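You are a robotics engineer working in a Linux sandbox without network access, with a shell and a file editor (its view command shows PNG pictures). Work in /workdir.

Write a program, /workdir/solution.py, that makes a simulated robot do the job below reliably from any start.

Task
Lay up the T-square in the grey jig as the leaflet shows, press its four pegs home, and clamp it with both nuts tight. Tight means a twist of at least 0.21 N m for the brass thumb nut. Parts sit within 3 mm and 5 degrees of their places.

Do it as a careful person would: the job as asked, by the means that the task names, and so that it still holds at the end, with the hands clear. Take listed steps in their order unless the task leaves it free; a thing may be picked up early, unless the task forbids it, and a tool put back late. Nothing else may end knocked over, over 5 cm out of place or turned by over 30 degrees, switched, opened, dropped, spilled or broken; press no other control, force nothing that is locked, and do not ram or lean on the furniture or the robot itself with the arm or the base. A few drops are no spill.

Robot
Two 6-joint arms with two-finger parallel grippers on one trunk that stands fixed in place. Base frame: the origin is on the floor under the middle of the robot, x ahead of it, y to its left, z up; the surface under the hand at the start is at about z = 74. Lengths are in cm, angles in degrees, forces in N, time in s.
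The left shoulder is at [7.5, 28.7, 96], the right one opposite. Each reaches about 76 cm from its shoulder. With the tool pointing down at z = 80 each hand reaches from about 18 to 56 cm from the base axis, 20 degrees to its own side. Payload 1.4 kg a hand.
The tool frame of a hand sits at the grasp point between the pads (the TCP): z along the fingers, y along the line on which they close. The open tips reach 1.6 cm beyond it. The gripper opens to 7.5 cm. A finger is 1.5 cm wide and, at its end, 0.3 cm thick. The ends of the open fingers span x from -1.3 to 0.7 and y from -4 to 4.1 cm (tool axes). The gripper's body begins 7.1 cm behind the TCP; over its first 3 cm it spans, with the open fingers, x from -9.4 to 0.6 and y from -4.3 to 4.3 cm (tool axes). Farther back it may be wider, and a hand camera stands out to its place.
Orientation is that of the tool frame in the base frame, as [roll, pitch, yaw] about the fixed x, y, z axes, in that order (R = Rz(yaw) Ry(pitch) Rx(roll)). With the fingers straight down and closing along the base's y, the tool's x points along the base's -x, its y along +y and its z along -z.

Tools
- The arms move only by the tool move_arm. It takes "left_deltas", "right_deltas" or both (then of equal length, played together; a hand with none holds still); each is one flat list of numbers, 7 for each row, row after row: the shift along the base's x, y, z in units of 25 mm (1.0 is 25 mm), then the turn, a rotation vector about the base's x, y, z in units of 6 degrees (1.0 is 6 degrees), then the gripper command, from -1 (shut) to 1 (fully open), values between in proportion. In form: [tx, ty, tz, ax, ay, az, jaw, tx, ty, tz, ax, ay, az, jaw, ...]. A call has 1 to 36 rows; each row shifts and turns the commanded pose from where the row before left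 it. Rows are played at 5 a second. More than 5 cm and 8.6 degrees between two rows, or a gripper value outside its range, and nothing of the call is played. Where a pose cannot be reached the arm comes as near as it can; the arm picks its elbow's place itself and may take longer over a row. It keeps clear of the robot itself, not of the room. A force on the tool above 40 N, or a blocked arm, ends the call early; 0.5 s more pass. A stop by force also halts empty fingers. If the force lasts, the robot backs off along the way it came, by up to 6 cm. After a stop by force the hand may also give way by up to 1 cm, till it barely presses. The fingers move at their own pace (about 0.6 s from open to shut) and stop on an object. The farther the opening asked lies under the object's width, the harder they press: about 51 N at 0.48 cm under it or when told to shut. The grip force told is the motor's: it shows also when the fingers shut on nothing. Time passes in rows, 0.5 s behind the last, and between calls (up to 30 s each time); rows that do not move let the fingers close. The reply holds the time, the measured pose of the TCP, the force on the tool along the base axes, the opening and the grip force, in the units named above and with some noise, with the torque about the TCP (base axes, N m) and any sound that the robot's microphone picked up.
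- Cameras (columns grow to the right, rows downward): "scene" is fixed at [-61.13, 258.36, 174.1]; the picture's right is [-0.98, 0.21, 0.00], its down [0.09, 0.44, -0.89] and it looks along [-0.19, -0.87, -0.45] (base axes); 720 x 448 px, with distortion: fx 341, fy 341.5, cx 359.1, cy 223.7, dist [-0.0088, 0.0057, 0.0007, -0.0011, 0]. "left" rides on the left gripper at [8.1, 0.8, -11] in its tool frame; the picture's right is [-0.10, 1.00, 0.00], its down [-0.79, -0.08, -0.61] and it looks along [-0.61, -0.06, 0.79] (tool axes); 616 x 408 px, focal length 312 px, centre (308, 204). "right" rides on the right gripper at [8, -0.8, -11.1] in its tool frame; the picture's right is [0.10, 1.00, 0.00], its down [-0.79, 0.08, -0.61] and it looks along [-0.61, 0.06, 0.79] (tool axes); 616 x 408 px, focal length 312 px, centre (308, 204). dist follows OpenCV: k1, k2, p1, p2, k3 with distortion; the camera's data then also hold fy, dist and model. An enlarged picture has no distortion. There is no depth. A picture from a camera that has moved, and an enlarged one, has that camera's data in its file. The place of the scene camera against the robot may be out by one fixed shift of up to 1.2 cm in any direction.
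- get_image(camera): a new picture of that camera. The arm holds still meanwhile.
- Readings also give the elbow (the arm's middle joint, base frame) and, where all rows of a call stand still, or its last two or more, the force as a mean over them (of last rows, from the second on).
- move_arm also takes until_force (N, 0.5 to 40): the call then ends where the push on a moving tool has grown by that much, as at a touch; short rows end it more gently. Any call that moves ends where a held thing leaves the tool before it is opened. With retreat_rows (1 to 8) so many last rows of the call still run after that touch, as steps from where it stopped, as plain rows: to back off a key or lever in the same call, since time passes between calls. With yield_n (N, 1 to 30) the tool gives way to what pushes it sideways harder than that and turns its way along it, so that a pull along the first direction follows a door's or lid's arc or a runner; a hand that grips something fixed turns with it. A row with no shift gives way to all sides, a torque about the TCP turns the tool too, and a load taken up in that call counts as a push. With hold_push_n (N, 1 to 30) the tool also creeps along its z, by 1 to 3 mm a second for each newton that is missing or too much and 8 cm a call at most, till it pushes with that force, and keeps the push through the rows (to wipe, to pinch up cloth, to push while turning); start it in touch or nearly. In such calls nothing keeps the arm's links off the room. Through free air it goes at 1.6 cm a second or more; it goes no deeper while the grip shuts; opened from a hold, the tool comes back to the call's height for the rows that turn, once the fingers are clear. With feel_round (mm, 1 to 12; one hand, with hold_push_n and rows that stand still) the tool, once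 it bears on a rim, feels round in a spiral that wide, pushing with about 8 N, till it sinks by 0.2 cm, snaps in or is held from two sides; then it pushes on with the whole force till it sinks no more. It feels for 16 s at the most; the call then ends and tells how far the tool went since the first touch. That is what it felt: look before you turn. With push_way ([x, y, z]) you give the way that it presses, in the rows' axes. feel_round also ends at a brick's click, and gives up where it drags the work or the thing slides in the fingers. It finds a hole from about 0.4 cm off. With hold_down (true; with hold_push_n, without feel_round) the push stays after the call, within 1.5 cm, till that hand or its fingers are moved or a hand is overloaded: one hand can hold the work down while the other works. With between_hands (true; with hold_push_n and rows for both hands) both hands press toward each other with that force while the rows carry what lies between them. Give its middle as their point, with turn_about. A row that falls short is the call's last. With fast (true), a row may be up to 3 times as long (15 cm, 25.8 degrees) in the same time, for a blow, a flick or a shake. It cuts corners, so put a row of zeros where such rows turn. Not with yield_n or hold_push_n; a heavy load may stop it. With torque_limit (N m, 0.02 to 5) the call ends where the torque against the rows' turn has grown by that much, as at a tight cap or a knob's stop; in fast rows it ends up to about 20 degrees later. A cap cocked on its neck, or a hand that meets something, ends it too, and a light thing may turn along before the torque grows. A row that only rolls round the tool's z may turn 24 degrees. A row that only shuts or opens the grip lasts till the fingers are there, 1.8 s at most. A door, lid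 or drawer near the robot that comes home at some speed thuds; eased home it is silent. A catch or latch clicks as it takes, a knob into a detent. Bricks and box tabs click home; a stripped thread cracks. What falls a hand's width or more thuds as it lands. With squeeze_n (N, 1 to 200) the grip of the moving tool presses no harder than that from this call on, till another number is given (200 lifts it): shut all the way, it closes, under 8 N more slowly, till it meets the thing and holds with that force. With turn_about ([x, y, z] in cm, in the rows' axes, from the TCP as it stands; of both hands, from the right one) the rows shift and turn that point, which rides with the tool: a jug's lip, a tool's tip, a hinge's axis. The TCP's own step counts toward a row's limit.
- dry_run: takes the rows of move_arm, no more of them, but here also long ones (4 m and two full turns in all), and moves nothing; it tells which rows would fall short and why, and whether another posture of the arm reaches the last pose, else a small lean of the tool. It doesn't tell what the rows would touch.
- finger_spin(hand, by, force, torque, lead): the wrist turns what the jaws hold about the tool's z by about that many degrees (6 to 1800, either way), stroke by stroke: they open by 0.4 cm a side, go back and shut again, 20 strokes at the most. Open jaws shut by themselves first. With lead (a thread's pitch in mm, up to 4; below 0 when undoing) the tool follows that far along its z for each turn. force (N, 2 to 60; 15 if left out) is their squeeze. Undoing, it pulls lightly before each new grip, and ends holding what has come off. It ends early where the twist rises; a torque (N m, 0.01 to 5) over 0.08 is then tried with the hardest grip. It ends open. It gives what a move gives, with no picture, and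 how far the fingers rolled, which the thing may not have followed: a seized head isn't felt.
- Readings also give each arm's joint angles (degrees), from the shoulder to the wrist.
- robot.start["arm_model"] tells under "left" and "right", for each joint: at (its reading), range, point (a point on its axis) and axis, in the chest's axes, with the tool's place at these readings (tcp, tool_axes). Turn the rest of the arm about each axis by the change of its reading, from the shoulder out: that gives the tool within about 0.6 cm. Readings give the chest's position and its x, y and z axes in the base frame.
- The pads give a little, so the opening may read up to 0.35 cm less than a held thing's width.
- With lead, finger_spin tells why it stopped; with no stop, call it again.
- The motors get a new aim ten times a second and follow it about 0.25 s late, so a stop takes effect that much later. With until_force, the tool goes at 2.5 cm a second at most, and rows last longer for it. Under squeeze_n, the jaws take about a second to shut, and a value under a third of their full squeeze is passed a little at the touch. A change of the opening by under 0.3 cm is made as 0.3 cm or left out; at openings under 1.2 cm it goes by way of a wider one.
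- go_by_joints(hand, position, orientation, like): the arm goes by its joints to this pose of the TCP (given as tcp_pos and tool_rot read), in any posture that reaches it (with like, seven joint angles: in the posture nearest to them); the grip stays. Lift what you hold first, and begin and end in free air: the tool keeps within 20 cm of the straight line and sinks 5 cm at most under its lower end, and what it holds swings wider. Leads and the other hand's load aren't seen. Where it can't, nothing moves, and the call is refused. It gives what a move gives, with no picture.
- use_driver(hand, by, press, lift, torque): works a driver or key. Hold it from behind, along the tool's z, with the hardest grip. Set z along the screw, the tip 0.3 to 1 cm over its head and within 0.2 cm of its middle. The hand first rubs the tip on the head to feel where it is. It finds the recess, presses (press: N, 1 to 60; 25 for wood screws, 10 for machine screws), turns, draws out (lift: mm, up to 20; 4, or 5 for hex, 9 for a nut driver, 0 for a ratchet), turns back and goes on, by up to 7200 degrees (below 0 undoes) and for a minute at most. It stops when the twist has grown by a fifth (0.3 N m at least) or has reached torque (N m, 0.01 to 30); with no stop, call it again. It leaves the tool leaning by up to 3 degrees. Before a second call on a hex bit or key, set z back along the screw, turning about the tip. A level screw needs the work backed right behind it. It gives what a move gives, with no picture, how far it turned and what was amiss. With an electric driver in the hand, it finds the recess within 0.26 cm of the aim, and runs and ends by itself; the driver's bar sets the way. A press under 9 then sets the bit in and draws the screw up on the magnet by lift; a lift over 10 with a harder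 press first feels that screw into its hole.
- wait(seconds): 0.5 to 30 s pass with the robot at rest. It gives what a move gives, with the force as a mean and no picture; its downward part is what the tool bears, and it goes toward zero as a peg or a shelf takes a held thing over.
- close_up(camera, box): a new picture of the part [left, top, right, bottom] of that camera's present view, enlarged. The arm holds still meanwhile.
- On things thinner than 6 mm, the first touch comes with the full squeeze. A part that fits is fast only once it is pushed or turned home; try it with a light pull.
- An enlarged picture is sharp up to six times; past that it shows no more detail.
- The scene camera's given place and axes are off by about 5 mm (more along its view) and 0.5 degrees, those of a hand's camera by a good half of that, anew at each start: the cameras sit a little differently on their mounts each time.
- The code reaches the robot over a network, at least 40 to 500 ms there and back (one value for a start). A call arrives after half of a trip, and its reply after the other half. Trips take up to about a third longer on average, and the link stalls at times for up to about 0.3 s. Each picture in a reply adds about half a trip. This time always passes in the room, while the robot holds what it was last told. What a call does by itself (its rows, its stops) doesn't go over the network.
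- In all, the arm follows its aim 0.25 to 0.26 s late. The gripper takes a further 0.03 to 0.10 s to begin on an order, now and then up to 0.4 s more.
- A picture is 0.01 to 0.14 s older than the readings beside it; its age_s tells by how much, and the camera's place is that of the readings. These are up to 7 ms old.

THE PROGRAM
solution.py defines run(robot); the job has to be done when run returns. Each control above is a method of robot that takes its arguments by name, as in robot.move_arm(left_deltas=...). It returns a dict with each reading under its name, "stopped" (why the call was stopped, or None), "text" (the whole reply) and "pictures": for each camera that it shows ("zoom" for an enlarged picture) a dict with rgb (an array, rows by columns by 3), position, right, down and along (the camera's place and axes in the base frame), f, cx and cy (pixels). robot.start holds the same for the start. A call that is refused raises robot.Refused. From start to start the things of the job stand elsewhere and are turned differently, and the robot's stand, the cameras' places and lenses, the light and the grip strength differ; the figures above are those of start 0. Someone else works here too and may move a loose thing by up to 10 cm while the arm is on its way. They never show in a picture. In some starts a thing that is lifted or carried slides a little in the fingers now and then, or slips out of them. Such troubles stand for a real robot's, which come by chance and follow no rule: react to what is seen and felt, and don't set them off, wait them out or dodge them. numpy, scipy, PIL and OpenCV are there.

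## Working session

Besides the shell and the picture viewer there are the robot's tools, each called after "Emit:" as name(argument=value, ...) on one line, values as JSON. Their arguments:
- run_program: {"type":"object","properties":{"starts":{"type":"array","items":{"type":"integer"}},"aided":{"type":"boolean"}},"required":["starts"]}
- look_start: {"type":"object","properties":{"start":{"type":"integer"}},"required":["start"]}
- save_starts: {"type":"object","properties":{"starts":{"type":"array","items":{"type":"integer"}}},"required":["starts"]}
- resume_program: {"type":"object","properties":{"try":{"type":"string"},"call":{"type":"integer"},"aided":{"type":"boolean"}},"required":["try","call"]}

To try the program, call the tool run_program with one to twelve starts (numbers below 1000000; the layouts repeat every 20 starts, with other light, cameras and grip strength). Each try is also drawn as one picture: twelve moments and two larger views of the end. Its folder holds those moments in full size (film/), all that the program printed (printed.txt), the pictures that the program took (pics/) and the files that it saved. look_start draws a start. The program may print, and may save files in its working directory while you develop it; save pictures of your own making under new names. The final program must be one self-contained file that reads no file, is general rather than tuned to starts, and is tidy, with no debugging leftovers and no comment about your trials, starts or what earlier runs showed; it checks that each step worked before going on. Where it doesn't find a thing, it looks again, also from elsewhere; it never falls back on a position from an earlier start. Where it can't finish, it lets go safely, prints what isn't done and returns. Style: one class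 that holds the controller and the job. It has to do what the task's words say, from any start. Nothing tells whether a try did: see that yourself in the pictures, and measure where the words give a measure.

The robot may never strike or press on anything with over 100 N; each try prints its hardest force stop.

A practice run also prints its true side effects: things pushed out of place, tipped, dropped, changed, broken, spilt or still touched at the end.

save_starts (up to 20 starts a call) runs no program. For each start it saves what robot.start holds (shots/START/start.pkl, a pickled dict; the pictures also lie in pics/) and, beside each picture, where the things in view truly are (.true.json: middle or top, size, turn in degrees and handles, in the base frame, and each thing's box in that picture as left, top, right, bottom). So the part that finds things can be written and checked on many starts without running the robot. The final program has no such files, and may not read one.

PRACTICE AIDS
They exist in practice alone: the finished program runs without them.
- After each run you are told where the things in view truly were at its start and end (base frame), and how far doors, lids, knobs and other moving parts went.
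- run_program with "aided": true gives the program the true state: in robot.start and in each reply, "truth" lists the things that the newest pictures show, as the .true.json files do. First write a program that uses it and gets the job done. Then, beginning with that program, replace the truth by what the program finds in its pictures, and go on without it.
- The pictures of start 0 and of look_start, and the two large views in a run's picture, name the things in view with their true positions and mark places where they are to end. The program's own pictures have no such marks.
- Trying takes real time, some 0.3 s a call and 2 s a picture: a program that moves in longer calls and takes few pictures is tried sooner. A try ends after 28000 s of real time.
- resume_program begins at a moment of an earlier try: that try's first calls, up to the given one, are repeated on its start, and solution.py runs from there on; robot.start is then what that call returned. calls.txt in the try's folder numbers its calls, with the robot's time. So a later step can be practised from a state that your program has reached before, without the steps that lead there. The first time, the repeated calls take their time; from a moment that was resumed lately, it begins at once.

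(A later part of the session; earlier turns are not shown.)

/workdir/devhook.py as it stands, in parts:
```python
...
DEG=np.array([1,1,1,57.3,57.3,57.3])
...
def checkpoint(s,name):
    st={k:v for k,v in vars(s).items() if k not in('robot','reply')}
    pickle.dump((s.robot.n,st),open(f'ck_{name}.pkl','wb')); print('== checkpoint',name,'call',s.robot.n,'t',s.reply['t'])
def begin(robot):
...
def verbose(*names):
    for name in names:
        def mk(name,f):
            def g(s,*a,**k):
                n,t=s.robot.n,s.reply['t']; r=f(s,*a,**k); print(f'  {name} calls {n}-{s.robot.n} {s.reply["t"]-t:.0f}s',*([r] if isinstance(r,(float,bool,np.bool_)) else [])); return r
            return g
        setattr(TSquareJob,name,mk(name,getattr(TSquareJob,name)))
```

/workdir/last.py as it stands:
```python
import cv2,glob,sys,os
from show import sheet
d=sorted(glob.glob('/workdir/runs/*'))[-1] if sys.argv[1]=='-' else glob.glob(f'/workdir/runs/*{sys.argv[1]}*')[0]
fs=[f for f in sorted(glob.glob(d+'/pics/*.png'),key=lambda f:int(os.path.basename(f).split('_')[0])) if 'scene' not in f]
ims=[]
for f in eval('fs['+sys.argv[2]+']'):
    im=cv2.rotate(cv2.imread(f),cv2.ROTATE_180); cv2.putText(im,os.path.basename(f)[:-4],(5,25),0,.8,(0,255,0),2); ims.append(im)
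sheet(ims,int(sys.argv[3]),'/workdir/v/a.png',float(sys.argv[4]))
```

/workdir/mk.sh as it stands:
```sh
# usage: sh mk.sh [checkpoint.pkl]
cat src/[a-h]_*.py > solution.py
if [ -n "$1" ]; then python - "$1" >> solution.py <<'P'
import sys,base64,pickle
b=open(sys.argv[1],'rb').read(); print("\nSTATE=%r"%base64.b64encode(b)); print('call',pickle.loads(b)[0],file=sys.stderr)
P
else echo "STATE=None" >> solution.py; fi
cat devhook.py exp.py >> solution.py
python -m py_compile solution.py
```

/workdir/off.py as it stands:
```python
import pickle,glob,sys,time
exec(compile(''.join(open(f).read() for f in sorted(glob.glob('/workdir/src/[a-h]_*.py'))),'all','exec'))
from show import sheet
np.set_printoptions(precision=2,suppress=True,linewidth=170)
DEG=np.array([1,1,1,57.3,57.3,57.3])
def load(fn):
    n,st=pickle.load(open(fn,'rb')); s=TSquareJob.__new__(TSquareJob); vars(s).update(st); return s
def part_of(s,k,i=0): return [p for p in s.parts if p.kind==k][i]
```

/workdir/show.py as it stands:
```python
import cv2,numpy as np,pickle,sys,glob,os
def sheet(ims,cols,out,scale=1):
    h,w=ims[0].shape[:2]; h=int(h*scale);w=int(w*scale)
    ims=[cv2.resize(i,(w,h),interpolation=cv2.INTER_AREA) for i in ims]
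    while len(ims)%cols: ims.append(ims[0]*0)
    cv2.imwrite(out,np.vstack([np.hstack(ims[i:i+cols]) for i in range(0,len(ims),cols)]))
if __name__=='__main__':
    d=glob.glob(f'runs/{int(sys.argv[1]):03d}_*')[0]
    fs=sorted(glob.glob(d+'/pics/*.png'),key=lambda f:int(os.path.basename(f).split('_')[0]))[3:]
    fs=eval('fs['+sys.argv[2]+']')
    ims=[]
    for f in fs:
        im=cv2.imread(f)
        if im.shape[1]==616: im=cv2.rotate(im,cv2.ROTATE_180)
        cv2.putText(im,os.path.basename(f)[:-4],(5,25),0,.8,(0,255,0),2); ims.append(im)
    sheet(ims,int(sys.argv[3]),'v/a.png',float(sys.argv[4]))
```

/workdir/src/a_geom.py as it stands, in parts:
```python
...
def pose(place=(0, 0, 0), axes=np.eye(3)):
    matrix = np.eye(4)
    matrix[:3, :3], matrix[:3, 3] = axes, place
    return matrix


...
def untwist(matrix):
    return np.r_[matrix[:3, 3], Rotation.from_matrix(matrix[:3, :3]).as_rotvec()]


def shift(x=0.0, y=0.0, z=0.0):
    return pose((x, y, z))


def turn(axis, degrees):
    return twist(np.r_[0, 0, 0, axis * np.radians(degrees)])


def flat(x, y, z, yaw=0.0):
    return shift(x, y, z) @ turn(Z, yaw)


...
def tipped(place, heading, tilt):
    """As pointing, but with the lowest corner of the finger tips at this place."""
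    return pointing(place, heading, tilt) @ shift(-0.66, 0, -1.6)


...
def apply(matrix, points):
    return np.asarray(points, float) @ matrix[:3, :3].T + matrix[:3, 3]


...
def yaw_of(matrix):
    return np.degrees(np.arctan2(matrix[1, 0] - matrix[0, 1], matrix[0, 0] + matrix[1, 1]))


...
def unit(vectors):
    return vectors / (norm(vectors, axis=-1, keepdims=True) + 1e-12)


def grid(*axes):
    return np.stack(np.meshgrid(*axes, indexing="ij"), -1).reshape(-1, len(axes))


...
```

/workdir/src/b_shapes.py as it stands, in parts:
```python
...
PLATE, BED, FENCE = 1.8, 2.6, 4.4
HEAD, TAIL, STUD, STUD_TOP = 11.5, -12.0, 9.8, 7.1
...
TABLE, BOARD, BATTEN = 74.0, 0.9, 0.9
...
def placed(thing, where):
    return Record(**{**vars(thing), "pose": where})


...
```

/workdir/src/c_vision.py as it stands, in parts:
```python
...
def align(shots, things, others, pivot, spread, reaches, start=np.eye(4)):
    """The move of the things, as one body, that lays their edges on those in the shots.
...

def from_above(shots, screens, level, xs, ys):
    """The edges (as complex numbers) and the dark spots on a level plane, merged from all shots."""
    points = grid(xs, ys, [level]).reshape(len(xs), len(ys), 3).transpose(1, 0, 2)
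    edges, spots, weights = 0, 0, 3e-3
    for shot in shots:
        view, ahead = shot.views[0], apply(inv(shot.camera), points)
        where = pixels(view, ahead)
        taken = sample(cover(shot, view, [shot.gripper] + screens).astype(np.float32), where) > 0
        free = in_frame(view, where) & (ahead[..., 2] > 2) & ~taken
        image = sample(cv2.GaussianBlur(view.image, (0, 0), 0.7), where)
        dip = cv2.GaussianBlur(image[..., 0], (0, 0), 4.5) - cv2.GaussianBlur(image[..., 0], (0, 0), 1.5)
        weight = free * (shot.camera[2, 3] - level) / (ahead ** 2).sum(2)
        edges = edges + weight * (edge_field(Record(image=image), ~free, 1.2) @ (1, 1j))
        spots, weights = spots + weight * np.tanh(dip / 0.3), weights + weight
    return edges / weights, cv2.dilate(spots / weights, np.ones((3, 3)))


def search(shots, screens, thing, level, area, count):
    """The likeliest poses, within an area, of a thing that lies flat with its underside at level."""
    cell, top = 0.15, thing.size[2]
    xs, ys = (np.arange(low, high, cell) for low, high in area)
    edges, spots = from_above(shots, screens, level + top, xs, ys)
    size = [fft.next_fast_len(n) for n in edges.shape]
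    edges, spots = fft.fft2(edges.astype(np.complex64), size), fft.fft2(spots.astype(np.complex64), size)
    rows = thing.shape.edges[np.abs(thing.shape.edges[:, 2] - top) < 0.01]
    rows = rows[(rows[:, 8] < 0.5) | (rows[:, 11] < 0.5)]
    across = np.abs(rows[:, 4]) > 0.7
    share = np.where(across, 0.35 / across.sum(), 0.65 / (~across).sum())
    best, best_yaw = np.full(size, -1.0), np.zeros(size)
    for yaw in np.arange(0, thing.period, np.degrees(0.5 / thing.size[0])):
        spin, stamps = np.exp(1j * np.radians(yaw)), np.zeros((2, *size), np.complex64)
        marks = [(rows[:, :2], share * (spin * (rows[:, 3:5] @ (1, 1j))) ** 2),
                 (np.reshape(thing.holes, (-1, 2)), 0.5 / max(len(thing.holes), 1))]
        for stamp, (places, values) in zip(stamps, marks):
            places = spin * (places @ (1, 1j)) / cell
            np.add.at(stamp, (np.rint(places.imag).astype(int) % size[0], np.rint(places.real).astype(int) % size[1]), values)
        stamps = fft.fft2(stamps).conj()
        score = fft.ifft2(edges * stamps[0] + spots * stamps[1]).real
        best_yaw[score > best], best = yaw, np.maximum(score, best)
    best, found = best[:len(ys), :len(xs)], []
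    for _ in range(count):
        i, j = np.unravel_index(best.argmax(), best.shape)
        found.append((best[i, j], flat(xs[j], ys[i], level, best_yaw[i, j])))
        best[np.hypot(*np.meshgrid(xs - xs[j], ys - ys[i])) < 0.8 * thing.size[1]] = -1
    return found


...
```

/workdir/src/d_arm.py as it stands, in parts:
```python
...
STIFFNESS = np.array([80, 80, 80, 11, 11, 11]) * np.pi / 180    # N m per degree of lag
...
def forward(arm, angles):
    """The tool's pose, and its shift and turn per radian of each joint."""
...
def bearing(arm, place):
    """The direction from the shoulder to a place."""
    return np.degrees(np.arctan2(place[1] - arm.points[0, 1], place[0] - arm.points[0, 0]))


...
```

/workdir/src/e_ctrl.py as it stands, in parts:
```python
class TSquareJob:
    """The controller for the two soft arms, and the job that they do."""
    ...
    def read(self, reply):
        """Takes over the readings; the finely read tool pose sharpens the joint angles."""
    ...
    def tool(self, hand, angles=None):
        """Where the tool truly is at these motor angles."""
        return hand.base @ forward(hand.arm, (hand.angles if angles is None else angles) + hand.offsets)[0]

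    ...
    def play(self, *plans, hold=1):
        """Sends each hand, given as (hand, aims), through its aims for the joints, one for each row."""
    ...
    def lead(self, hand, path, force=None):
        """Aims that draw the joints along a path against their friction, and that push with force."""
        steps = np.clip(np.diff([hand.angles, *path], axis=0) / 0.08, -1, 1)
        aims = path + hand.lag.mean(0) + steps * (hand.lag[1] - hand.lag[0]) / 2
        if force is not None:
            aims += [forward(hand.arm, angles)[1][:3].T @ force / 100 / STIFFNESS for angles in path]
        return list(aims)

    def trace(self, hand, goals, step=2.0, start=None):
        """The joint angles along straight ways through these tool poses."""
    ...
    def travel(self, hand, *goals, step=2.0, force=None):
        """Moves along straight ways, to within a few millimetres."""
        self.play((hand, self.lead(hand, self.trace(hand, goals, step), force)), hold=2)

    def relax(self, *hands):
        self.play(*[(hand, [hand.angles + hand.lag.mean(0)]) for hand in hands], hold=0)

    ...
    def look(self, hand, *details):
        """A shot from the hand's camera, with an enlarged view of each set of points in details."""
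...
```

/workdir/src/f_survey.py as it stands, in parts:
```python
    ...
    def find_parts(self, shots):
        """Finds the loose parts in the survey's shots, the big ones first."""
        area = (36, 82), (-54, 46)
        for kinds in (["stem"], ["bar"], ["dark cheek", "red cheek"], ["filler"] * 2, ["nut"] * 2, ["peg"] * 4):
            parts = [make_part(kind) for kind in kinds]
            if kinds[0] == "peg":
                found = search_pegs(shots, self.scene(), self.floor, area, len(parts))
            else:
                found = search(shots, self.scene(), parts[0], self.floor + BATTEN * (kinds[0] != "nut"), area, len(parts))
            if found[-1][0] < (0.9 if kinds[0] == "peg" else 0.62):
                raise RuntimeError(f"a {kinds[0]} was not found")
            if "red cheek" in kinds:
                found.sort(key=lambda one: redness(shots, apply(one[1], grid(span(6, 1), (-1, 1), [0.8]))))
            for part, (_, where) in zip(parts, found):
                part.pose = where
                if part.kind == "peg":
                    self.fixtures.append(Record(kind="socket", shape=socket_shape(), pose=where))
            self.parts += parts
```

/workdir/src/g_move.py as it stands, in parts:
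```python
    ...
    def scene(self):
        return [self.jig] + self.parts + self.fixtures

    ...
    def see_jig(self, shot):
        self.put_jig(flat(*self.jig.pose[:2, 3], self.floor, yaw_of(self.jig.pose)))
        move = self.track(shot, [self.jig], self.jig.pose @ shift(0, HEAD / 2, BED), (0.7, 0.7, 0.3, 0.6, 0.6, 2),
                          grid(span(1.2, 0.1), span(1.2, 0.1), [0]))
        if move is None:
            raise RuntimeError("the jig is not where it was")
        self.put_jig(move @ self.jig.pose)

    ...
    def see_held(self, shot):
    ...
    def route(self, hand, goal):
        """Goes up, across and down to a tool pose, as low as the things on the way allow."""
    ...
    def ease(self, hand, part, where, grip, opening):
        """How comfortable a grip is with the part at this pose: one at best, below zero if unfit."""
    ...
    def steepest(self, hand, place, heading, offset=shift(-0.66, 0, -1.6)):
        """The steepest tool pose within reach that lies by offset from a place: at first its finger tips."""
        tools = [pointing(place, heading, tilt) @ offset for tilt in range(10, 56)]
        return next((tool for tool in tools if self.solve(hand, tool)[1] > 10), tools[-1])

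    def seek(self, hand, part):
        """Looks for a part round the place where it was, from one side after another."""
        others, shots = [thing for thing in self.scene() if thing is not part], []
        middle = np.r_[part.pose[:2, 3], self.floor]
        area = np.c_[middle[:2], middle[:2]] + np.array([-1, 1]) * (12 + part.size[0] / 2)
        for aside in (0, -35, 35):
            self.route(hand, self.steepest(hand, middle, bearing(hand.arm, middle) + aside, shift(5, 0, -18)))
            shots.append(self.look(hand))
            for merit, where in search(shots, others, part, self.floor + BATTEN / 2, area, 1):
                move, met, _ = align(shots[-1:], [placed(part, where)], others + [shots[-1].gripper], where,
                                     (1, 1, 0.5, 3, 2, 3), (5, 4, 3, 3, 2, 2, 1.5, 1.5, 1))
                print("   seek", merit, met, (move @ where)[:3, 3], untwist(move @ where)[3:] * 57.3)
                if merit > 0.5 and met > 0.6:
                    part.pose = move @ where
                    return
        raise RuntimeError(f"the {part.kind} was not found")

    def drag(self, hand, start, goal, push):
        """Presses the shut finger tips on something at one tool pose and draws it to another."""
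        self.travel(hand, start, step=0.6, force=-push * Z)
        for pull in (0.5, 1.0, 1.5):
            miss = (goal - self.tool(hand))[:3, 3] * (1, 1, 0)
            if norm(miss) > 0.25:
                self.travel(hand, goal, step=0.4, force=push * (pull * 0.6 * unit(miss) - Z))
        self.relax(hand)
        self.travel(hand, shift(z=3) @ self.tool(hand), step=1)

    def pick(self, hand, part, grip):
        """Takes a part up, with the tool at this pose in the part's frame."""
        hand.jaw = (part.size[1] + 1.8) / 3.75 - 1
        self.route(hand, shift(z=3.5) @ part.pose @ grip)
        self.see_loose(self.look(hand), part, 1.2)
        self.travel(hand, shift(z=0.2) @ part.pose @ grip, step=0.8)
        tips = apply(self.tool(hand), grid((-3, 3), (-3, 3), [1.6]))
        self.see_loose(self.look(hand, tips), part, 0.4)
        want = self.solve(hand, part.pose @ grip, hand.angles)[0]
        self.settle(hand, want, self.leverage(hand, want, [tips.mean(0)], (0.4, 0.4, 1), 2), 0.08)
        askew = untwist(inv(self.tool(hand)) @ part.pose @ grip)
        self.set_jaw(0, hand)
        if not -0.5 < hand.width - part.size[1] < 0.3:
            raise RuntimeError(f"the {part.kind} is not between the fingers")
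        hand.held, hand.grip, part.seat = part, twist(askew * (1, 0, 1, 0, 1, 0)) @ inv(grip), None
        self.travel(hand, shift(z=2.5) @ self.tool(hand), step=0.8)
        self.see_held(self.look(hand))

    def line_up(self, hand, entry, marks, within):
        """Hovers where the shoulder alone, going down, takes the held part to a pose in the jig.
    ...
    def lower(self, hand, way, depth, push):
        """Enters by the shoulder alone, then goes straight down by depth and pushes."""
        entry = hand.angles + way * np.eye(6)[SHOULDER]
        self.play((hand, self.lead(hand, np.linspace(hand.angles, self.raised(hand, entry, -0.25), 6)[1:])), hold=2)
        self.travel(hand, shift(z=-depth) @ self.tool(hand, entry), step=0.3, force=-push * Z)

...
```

View /workdir/v/a.png

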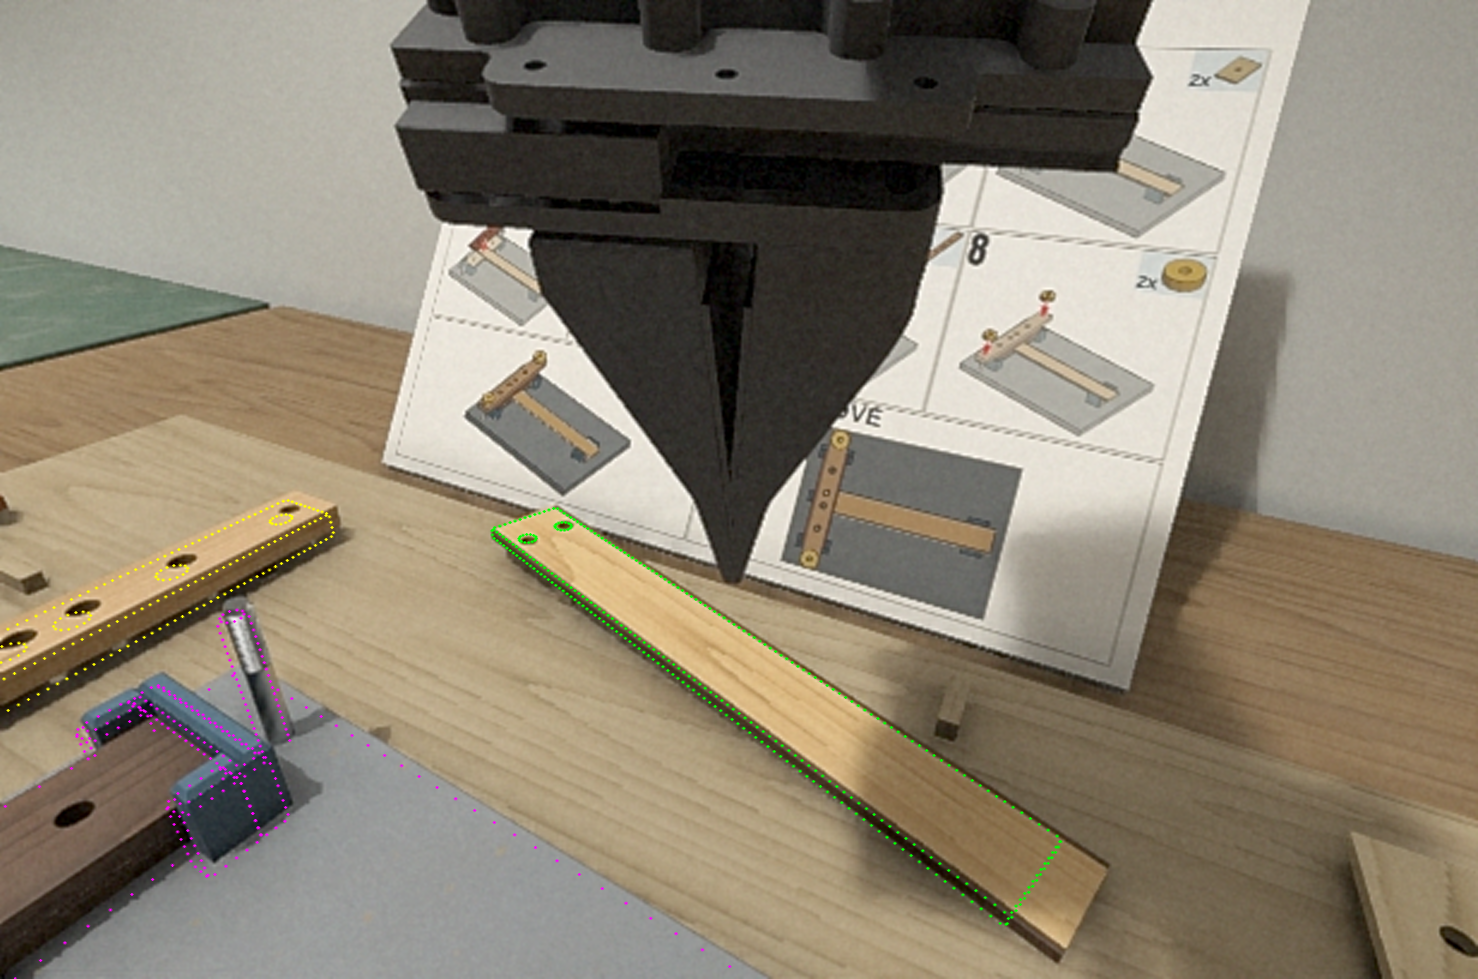

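```bash
cd /workdir && python - <<'E'
p='src/c_vision.py'; s=open(p).read()
s=s.replace('''def from_above(shots, screens, level, xs, ys):
    """The edges (as complex numbers) and the dark spots on a level plane, merged from all shots."""
    points = grid(xs, ys, [level]).reshape(len(xs), len(ys), 3).transpose(1, 0, 2)''','''def from_above(shots, screens, plane, xs, ys):
    """The edges (as complex numbers) and the dark spots on a plane, merged from all shots."""
    points = apply(plane, grid(xs, ys, [0])).reshape(len(xs), len(ys), 3).transpose(1, 0, 2)''')
s=s.replace("weight = free * (shot.camera[2, 3] - level) / (ahead ** 2).sum(2)","weight = free * (shot.camera[2, 3] - plane[2, 3]) / (ahead ** 2).sum(2)")
s=s.replace('''def search(shots, screens, thing, level, area, count):
    """The likeliest poses, within an area, of a thing that lies flat with its underside at level."""''','''def search(shots, screens, thing, plane, area, count):
    """The likeliest poses, each with its merit, of a thing that lies on an area of a plane."""''')
s=s.replace("from_above(shots, screens, level + top, xs, ys)","from_above(shots, screens, plane @ shift(z=top), xs, ys)")
s=s.replace("flat(xs[j], ys[i], level, best_yaw[i, j])","plane @ flat(xs[j], ys[i], 0, best_yaw[i, j])")
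s=s.replace("edges, spots, weights = 0, 0, 3e-3","edges, spots, weights = 0, 0, 1e-3")
open(p,'w').write(s)
p='src/f_survey.py'; s=open(p).read()
s=s.replace('''self.floor + BATTEN * (kinds[0] != "nut"), area''','''shift(z=self.floor + BATTEN * (kinds[0] != "nut")), area''')
open(p,'w').write(s)
p='src/g_move.py'; s=open(p).read()
i=s.index('    def seek('); j=s.index('    def pick(')
s=s[:i]+'''    def seek(self, hand, part):
        """Looks for a part round the place where it should be, from one side after another."""
        others, shots, middle = [thing for thing in self.scene() if thing is not part], [], part.pose[:3, 3]
        planes = [part.pose] + [flat(*middle[:2], self.floor + level) for level in (0, BATTEN)]
        area = np.outer((1, 1), (-1, 1)) * (12 + part.size[0] / 2)
        for aside in (0, -35, 35):
            self.route(hand, self.steepest(hand, middle, bearing(hand.arm, middle) + aside, shift(5, 0, -18)))
            shots.append(self.look(hand))
            merit, where = max((search(shots, others, part, plane, area, 1)[0] for plane in planes), key=lambda one: one[0])
            move, met, _ = align(shots[-1:], [placed(part, where)], others + [shots[-1].gripper], where,
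                                 (1, 1, 0.2, 2, 0.5, 3), (6, 5, 4, 3, 3, 2, 2, 1.5, 1.5, 1))
            print("   seek", merit, met, where[:3,3], (move @ where)[:3, 3], untwist(move @ where)[3:] * 57.3)
            if merit > 0.55 and met > 0.6:
                part.pose = move @ where
                return
        raise RuntimeError(f"the {part.kind} was not found")

    def press(self, hand, goal, force, step=0.35):
        """Goes slowly to a tool pose, and there builds up a push."""
        path = self.trace(hand, [goal], step)
        aims = self.lead(hand, path)
        self.play((hand, aims + [aims[-1] + self.effort(hand, path[-1], force * share) for share in np.linspace(0, 1, 5)]))

    def drag(self, hand, start, goal, push):
        """Presses the shut finger tips on something at one tool pose and draws it to another."""
        self.press(hand, start, -push * Z)
        for pull in (0.3, 0.7, 1.1):
            miss = (goal - self.tool(hand))[:3, 3] * (1, 1, 0)
            if norm(miss) > 0.25:
                self.travel(hand, goal, step=0.4, force=push * (pull * unit(miss) - Z))
        self.relax(hand)
        self.travel(hand, shift(z=3) @ self.tool(hand), step=1)

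'''+s[j:]
s=s.replace("self.travel(hand, shift(z=-depth) @ self.tool(hand, entry), step=0.3, force=-push * Z)","self.press(hand, shift(z=-depth) @ self.tool(hand, entry), -push * Z, 0.25)")
open(p,'w').write(s)
p='src/e_ctrl.py'; s=open(p).read()
s=s.replace('''            aims += [forward(hand.arm, angles)[1][:3].T @ force / 100 / STIFFNESS for angles in path]
        return list(aims)
''','''            aims += [self.effort(hand, angles, force) for angles in path]
        return list(aims)

    def effort(self, hand, angles, force, torque=(0, 0, 0)):
        """How far the aims must lie ahead of the joints for the tool to give a force and a torque."""
        return forward(hand.arm, angles + hand.offsets)[1].T @ np.r_[force / 100, torque] / STIFFNESS
''')
open(p,'w').write(s)
E
cat > exp.py <<'E'
verbose('settle','pick','line_up','lower','slide_jig','route')
def run(robot):
    s=begin(robot); L,R=s.hands
    st=s.parts[0]; R.jaw=-1
    st.pose=flat(71.4,-9.15,75.8,88)@shift(8.4,0,0)@turn(Z,-15)@turn(Y,-2.3)@shift(-8.4,0,0)
    s.seek(R,st)
    tail=apply(st.pose,[-12,0,.5]); now=yaw_of(st.pose)
    sw=now-67
    goal=np.array([62.8,-20.3,tail[2]]); print(tail,goal,sw)
    first=s.steepest(R,tail,10+sw/2); s.route(R,shift(z=2)@first)
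    s.drag(R,first,s.steepest(R,goal,10-sw/2),2.5); s.look(R)
    st.pose=shift(*(goal-tail))@st.pose@shift(-12,0,0)@turn(Z,-sw)@shift(12,0,0)
    s.seek(R,st)
    checkpoint(s,'raked')
    print([(t,round(float(s.ease(R,st,st.pose,tipped((-13,0,0.05),0,t),5.4)),2)) for t in range(20,45,3)])
E
sh mk.sh runs/019_start7/ck_hooked.pkl
```

```text
call 91
```

Emit:
resume_program(try="019_start7", call=91)

```text
start 7: the program ran to its end; ended at 187 s after 12 calls; force stops 0; side effects: ts jig was pushed out of place; picture: runs/020_start7/film.png
truly, at the start (base frame, cm): dark head cheek middle [54.5, 24.0, 76.3], turned -90.0 degrees; long stem middle [70.9, -6.5, 76.0], turned -90.0 degrees; red head cheek middle [54.5, 32.0, 76.1], turned -90.0 degrees; clamping bar middle [57.5, 16.2, 76.4], turned -90.0 degrees; filler block middle [67.5, -29.0, 76.0], turned -90.0 degrees; filler block middle [67.5, -37.0, 76.0], turned -90.0 degrees; brass thumb nut middle [49.5, -29.0, 75.6], turned -90.0 degrees; brass thumb nut middle [49.5, -37.0, 75.6], turned -90.0 degrees; birch peg middle [58.0, -27.5, 76.3], turned -90.0 degrees; birch peg middle [58.0, -32.0, 76.3], turned -90.0 degrees; birch peg middle [58.0, -36.5, 76.3], turned -90.0 degrees; birch peg middle [58.0, -41.0, 76.3], turned -90.0 degrees; squaring jig middle [54.3, -6.5, 78.4], turned -90.0 degrees; square board middle [58.5, -5.0, 74.9], turned -90.0 degrees
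truly, at the end (base frame, cm): dark head cheek middle [48.0, 4.9, 78.0], turned -94.0 degrees; long stem middle [68.2, -6.7, 75.7], turned -110.0 degrees; red head cheek middle [54.5, 32.0, 76.1], turned -90.0 degrees; clamping bar middle [57.5, 16.2, 76.4], turned -90.0 degrees; filler block middle [67.5, -29.0, 76.0], turned -90.0 degrees; filler block middle [67.5, -37.0, 76.0], turned -90.0 degrees; brass thumb nut middle [49.5, -29.0, 75.6], turned -90.0 degrees; square board middle [58.5, -5.0, 74.9], turned -90.0 degrees; squaring jig middle [47.2, -6.6, 78.4], turned -94.0 degrees; square leaflet middle [85.9, -0.2, 87.3], turned -90.0 degrees
  route calls 91-92 2s
   seek 0.8967668414115906 0.7770581336836413 [69.66 -9.12 75.45] [69.43 -9.16 75.6 ] [ 7.1   1.39 70.75]
[ 65.51 -20.52  75.52] [ 62.8  -20.3   75.52] 3.835184794639332
  route calls 93-94 6s
  route calls 101-102 4s
   seek 0.8854274749755859 0.8252503403783594 [69.16 -9.19 75.37] [68.97 -9.29 75.59] [ 7.89  1.71 68.12]
== checkpoint raked call 103 t 186.1
[(20, -1.52), (23, -1.34), (26, -1.19), (29, -1.05), (32, -0.92), (35, -0.79), (38, -0.66), (41, -0.54), (44, -0.41)]
```

```bash
cd /workdir && sed -i 's/(1, 1, 0.2, 2, 0.5, 3), (6, 5/(1, 1, 0.2, 0.3, 0.3, 3), (6, 5/' src/g_move.py && cat > exp.py <<'E'
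verbose('settle','pick','line_up','lower','slide_jig','route')
_pl=TSquareJob.play
def pl(s,*p,**k):
    _pl(s,*p,**k); h=p[0][0]; print('    play',s.robot.n,apply(s.tool(h),[.66,0,1.6]),h.force,h.torque)
def run(robot):
    s=begin(robot); L,R=s.hands
    st=s.parts[0]; R.jaw=-1
    st.pose=flat(71.4,-9.15,75.8,88)@shift(8.4,0,0)@turn(Z,-15)@turn(Y,-2.3)@shift(-8.4,0,0)
    s.seek(R,st)
    tail=apply(st.pose,[-12,0,.5]); now=yaw_of(st.pose)
    sw=now-66
    goal=np.array([62.3,-20.3,tail[2]]); print(tail,goal,sw)
    first=s.steepest(R,tail,10+sw/2); s.route(R,shift(z=2)@first)
    TSquareJob.play=pl
    last=s.steepest(R,goal,10-sw/2)
    s.press(R,first,-3*Z); s.look(R)
    s.travel(R,last,step=0.4,force=np.array([-1.5,0,-3])); s.look(R)
    s.travel(R,last,step=0.4,force=np.array([-3,0,-3])); s.look(R)
    s.relax(R); s.travel(R,shift(z=3)@s.tool(R),step=1)
    st.pose=shift(*(goal-tail))@st.pose@shift(-12,0,0)@turn(Z,-sw)@shift(12,0,0)
    s.seek(R,st); print(apply(st.pose,[-12,0,.5]))
    checkpoint(s,'raked')
    print([(t,round(float(s.ease(R,st,st.pose,tipped((-13,0,0.05),0,t),5.4)),2)) for t in range(20,45,3)])
E
sh mk.sh runs/019_start7/ck_hooked.pkl
```

```text
call 91
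```

Emit:
resume_program(try="019_start7", call=91)

```text
start 7: the program ran to its end; ended at 186 s after 13 calls; force stops 0; side effects: ts jig was pushed out of place; picture: runs/021_start7/film.png
truly, at the start (base frame, cm): dark head cheek middle [54.5, 24.0, 76.3], turned -90.0 degrees; long stem middle [70.9, -6.5, 76.0], turned -90.0 degrees; red head cheek middle [54.5, 32.0, 76.1], turned -90.0 degrees; clamping bar middle [57.5, 16.2, 76.4], turned -90.0 degrees; filler block middle [67.5, -29.0, 76.0], turned -90.0 degrees; filler block middle [67.5, -37.0, 76.0], turned -90.0 degrees; brass thumb nut middle [49.5, -29.0, 75.6], turned -90.0 degrees; brass thumb nut middle [49.5, -37.0, 75.6], turned -90.0 degrees; birch peg middle [58.0, -27.5, 76.3], turned -90.0 degrees; birch peg middle [58.0, -32.0, 76.3], turned -90.0 degrees; birch peg middle [58.0, -36.5, 76.3], turned -90.0 degrees; birch peg middle [58.0, -41.0, 76.3], turned -90.0 degrees; squaring jig middle [54.3, -6.5, 78.4], turned -90.0 degrees; square board middle [58.5, -5.0, 74.9], turned -90.0 degrees
truly, at the end (base frame, cm): dark head cheek middle [48.0, 4.9, 78.0], turned -94.0 degrees; long stem middle [67.8, -6.9, 75.7], turned -111.0 degrees; red head cheek middle [54.5, 32.0, 76.1], turned -90.0 degrees; clamping bar middle [57.5, 16.2, 76.4], turned -90.0 degrees; filler block middle [67.5, -29.0, 76.0], turned -90.0 degrees; square board middle [58.5, -5.0, 74.9], turned -90.0 degrees; squaring jig middle [47.2, -6.6, 78.4], turned -94.0 degrees; square leaflet middle [85.9, -0.2, 87.3], turned -90.0 degrees
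  route calls 91-92 2s
   seek 0.8804707527160645 0.7381423517294251 [69.66 -9.12 75.45] [69.56 -9.26 75.68] [ 1.75 -2.06 70.19]
[ 65.49 -20.56  75.65] [ 62.3  -20.3   75.65] 4.196284440487403
  route calls 93-94 7s
    play 95 [ 65.45 -20.7   75.7 ] [ 1.6 -1.2  3.6] [0.01 0.04 0.02]
    play 97 [ 61.33 -20.31  75.8 ] [ 0.1 -0.1  0.9] [ 0.06 -0.04 -0.01]
    play 99 [ 60.26 -20.58  75.25] [3.2 0.6 5. ] [0.04 0.   0.  ]
    play 101 [ 60.39 -20.66  75.53] [-0.5  0.1  0.8] [ 0.   -0.02 -0.02]
    play 102 [ 60.34 -20.73  78.49] [-4.2 -1.6  0.6] [ 0.   -0.04  0.02]
    play 103 [ 56.58 -12.94  89.12] [-2.9 -0.3 -0.7] [ 0.03 -0.03 -0.02]
  route calls 102-103 3s
   seek 0.9146277904510498 0.7963604605145882 [68.43 -9.61 75.68] [68.58 -9.58 75.62] [ 1.94 -1.98 66.35]
[ 63.76 -20.58  75.58]
== checkpoint raked call 104 t 185.5
[(20, -0.72), (23, -0.56), (26, -0.39), (29, -0.24), (32, 0.26), (35, 0.26), (38, 0.26), (41, -0.16), (44, -1.38)]
```

```bash
cd /workdir && python last.py - -4: 4 0.62
```

```text
(no output)
```

View /workdir/v/a.png

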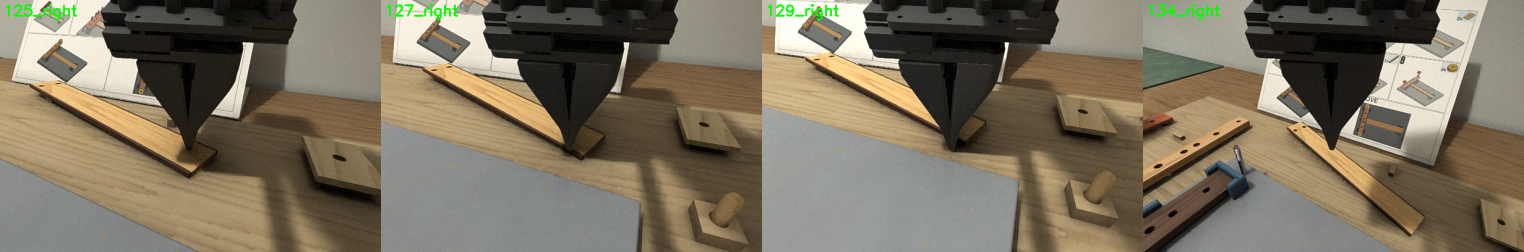

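```bash
cd /workdir && cat >> devhook.py <<'E'
_ld=TSquareJob.lead; _pl=TSquareJob.play; LEADS={}; TRK=[]
def _lead(s,hand,path,force=None):
    a=_ld(s,hand,path,force); LEADS[hand.side]=(np.vstack([hand.angles,path]),a[-1],force is None); return a
def _play(s,*plans,**k):
    _pl(s,*plans,**k)
    for h,aims in plans:
        l=LEADS.pop(h.side,None)
        if l and l[2] and len(aims) and np.allclose(aims[-1],l[1]):
            TRK.append((s.robot.n,h.side,l[0],l[1],h.angles.copy(),h.lag.copy(),h.held and h.held.kind)); pickle.dump(TRK,open('trk.pkl','wb'))
TSquareJob.lead=_lead; TSquareJob.play=_play
E
cat > exp.py <<'E'
verbose('settle','pick','line_up','lower','slide_jig','route')
_pl2=TSquareJob.play
def pl(s,*p,**k):
    _pl2(s,*p,**k); h=p[0][0]; print('    play',s.robot.n,apply(s.tool(h),[.66,0,1.6]),h.force,h.torque)
def run(robot):
    s=begin(robot); L,R=s.hands
    st=s.parts[0]; R.jaw=-1
    st.pose=flat(71.4,-9.15,75.8,88)@shift(8.4,0,0)@turn(Z,-15)@turn(Y,-2.3)@shift(-8.4,0,0)
    s.seek(R,st)
    tail=apply(st.pose,[-12,0,.5]); now=yaw_of(st.pose)
    sw=now-66
    goal=np.array([62.8,-20.3,tail[2]]); print(tail,goal,sw)
    first=s.steepest(R,tail,10+sw/2); s.route(R,shift(z=2)@first)
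    TSquareJob.play=pl
    last=s.steepest(R,goal,10-sw/2)
    s.press(R,first,-7*Z)
    s.travel(R,last,step=0.4,force=np.array([-1.5,0,-7]))
    s.relax(R); s.travel(R,shift(z=3)@s.tool(R),step=1)
    TSquareJob.play=_pl2
    st.pose=shift(*(goal-tail))@st.pose@shift(-12,0,0)@turn(Z,-sw)@shift(12,0,0)
    s.seek(R,st); print(apply(st.pose,[-12,0,.5]))
    checkpoint(s,'raked')
    print([(t,round(float(s.ease(R,st,st.pose,tipped((-13,0,0.05),0,t),5.4)),2)) for t in range(20,45,3)])
    s.pick(R,st,tipped((-13,0,0.05),0,33))
    checkpoint(s,'stem_held')
    seat=flat(0,HEAD+1.9-14,3.55,90)
    way=s.line_up(R,shift(0,-2,FENCE-0.1-3.55)@seat,np.array([(-8,0,0),(12,0,0)]),0.06)
    checkpoint(s,'stem_up')
    s.lower(R,way,FENCE-0.1-3.55,2)
    shot=s.look(R); s.see_held(shot); s.see_jig(shot); print('seat err',untwist(inv(s.jig.pose@seat)@st.pose)*DEG)
    checkpoint(s,'stem_down')
E
sh mk.sh runs/019_start7/ck_hooked.pkl
```

```text
call 91
```

Emit:
resume_program(try="019_start7", call=91)

```text
start 7: the program crashed; ended at 262 s after 62 calls; force stops 0; side effects: ts jig was pushed out of place; ts blade is still touched; picture: runs/022_start7/film.png
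truly, at the start (base frame, cm): dark head cheek middle [54.5, 24.0, 76.3], turned -90.0 degrees; long stem middle [70.9, -6.5, 76.0], turned -90.0 degrees; red head cheek middle [54.5, 32.0, 76.1], turned -90.0 degrees; clamping bar middle [57.5, 16.2, 76.4], turned -90.0 degrees; filler block middle [67.5, -29.0, 76.0], turned -90.0 degrees; filler block middle [67.5, -37.0, 76.0], turned -90.0 degrees; brass thumb nut middle [49.5, -29.0, 75.6], turned -90.0 degrees; brass thumb nut middle [49.5, -37.0, 75.6], turned -90.0 degrees; birch peg middle [58.0, -27.5, 76.3], turned -90.0 degrees; birch peg middle [58.0, -32.0, 76.3], turned -90.0 degrees; birch peg middle [58.0, -36.5, 76.3], turned -90.0 degrees; birch peg middle [58.0, -41.0, 76.3], turned -90.0 degrees; squaring jig middle [54.3, -6.5, 78.4], turned -90.0 degrees; square board middle [58.5, -5.0, 74.9], turned -90.0 degrees
truly, at the end (base frame, cm): dark head cheek middle [48.0, 4.9, 78.0], turned -94.0 degrees; long stem middle [47.4, -10.1, 80.8], turned -94.0 degrees; red head cheek middle [54.5, 32.0, 76.1], turned -90.0 degrees; clamping bar middle [57.5, 16.2, 76.4], turned -90.0 degrees; filler block middle [67.5, -29.0, 76.0], turned -90.0 degrees; filler block middle [67.5, -37.0, 76.0], turned -90.0 degrees; brass thumb nut middle [49.5, -37.0, 75.6], turned -90.0 degrees; birch peg middle [58.0, -27.5, 76.3], turned -90.0 degrees; squaring jig middle [47.2, -6.6, 78.4], turned -94.0 degrees; square board middle [58.5, -5.0, 74.9], turned -90.0 degrees; square leaflet middle [85.9, -0.2, 87.3], turned -90.0 degrees
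 75.63]
== checkpoint raked call 100 t 183.2
[(20, -0.77), (23, -0.61), (26, -0.45), (29, -0.29), (32, 0.36), (35, 0.36), (38, 0.36), (41, -0.05), (44, -1.27)]
  route calls 100-101 8s
   see 102 r stem met 0.85 [ 1.38 -0.05 -0.25 -0.06 -0.9   0.49] sd [0.11 0.02 0.06]
   see 105 r stem met 0.83 [-0.87  0.15  0.01  0.09  0.89  0.03] sd [0.04 0.01 0.02]
  settle calls 105-115 21s
   see 118 r stem met 0.77 [-0.2   0.1   0.27 -0.03 -0.77  0.03] sd [0.07 0.03 0.12]
  pick calls 100-118 34s
== checkpoint stem_held call 118 t 217.6
  route calls 118-119 6s
   see 122 r stem met 0.72 [-0.31  0.14  0.5   0.41 -1.22  0.05] sd [0.02 0.01 0.03]
   see 122 r jig met 0.75 [-0.12 -0.   -0.01  0.36  0.37 -0.01] sd [0.01 0.04 0.02]
  settle calls 122-130 17s
   see 133 r stem met 0.74 [-0.07  0.    0.11  0.08 -0.21 -0.06] sd [0.02 0.01 0.03]
   see 133 r jig met 0.71 [ 0.04 -0.01  0.03  0.36  0.22 -0.09] sd [0.05 0.04 0.02]
  settle calls 133-134 3s
   see 137 r stem met 0.75 [-0.   -0.    0.01 -0.02  0.02  0.01] sd [0.02 0.01 0.03]
   see 137 r jig met 0.70 [-0.1   0.08  0.04  0.32  0.16  0.21] sd [0.05 0.04 0.02]
  settle calls 137-140 7s
   see 143 r stem met 0.74 [-0.   -0.    0.   -0.09  0.04  0.06] sd [0.02 0.01 0.03]
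   see 143 r jig met 0.74 [ 0.12 -0.13  0.05  0.41  0.23 -0.16] sd [0.05 0.03 0.02]
  settle calls 143-146 7s
   see 149 r stem met 0.75 [-0.    0.   -0.   -0.    0.06  0.01] sd [0.02 0.01 0.03]
   see 149 r jig met 0.69 [-0.06  0.08  0.06  0.32  0.13  0.1 ] sd [0.05 0.04 0.02]
  settle calls 149-150 3s
   see 153 r stem met 0.75 [-0.    0.    0.    0.04  0.02 -0.03] sd [0.02 0.01 0.03]
   see 153 r jig met 0.75 [ 0.07 -0.09  0.05  0.4   0.29 -0.14] sd [0.05 0.04 0.02]
Traceback (most recent call last):
  File "solution.py", line 1199, in run
    way=s.line_up(R,shift(0,-2,FENCE-0.1-3.55)@seat,np.array([(-8,0,0),(12,0,0)]),0.06)
  File "solution.py", line 1160, in g
    n,t=s.robot.n,s.reply['t']; r=f(s,*a,**k); print(f'  {name} calls {n}-{s.robot.n} {s.reply["t"]-t:.0f}s',*([r] if isinstance(r,(float,bool,np.bool_)) else [])); return r
                                  ~^^^^^^^^^^
  File "solution.py", line 1091, in line_up
    raise RuntimeError(f"the {hand.held.kind} could not be lined up")
RuntimeError: the stem could not be lined up
```

```bash
cd /workdir && head -14 runs/022_start7/printed.txt; python vs.py 22 102,105,118,122,143 4 0.68
```

```text
  route calls 91-92 2s
   seek 0.8804707527160645 0.7381423517294251 [69.66 -9.12 75.45] [69.56 -9.26 75.68] [ 1.75 -2.06 70.19]
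[ 65.49 -20.56  75.65] [ 62.8  -20.3   75.65] 4.196284440487403
  route calls 93-94 7s
    play 95 [ 65.44 -20.7   75.55] [ 2.2 -1.1  8.2] [0.01 0.05 0.03]
    play 96 [ 63.26 -20.66  75.48] [ 2.4 -0.6  5.5] [ 0.03 -0.03  0.05]
    play 97 [ 63.63 -20.76  76.13] [-4.3 -0.4  0.7] [-0.01  0.02 -0.02]
    play 98 [ 62.03 -21.1   76.79] [-0.5 -0.6  0.9] [0.   0.01 0.  ]
  route calls 98-99 3s
   seek 0.9249860644340515 0.7984253180443739 [68.32 -9.5  75.67] [68.47 -9.51 75.66] [ 1.83 -2.   67.51]
[ 63.88 -20.61  75.63]
== checkpoint raked call 100 t 183.2
[(20, -0.77), (23, -0.61), (26, -0.45), (29, -0.29), (32, 0.36), (35, 0.36), (38, 0.36), (41, -0.05), (44, -1.27)]
  route calls 100-101 8s
```

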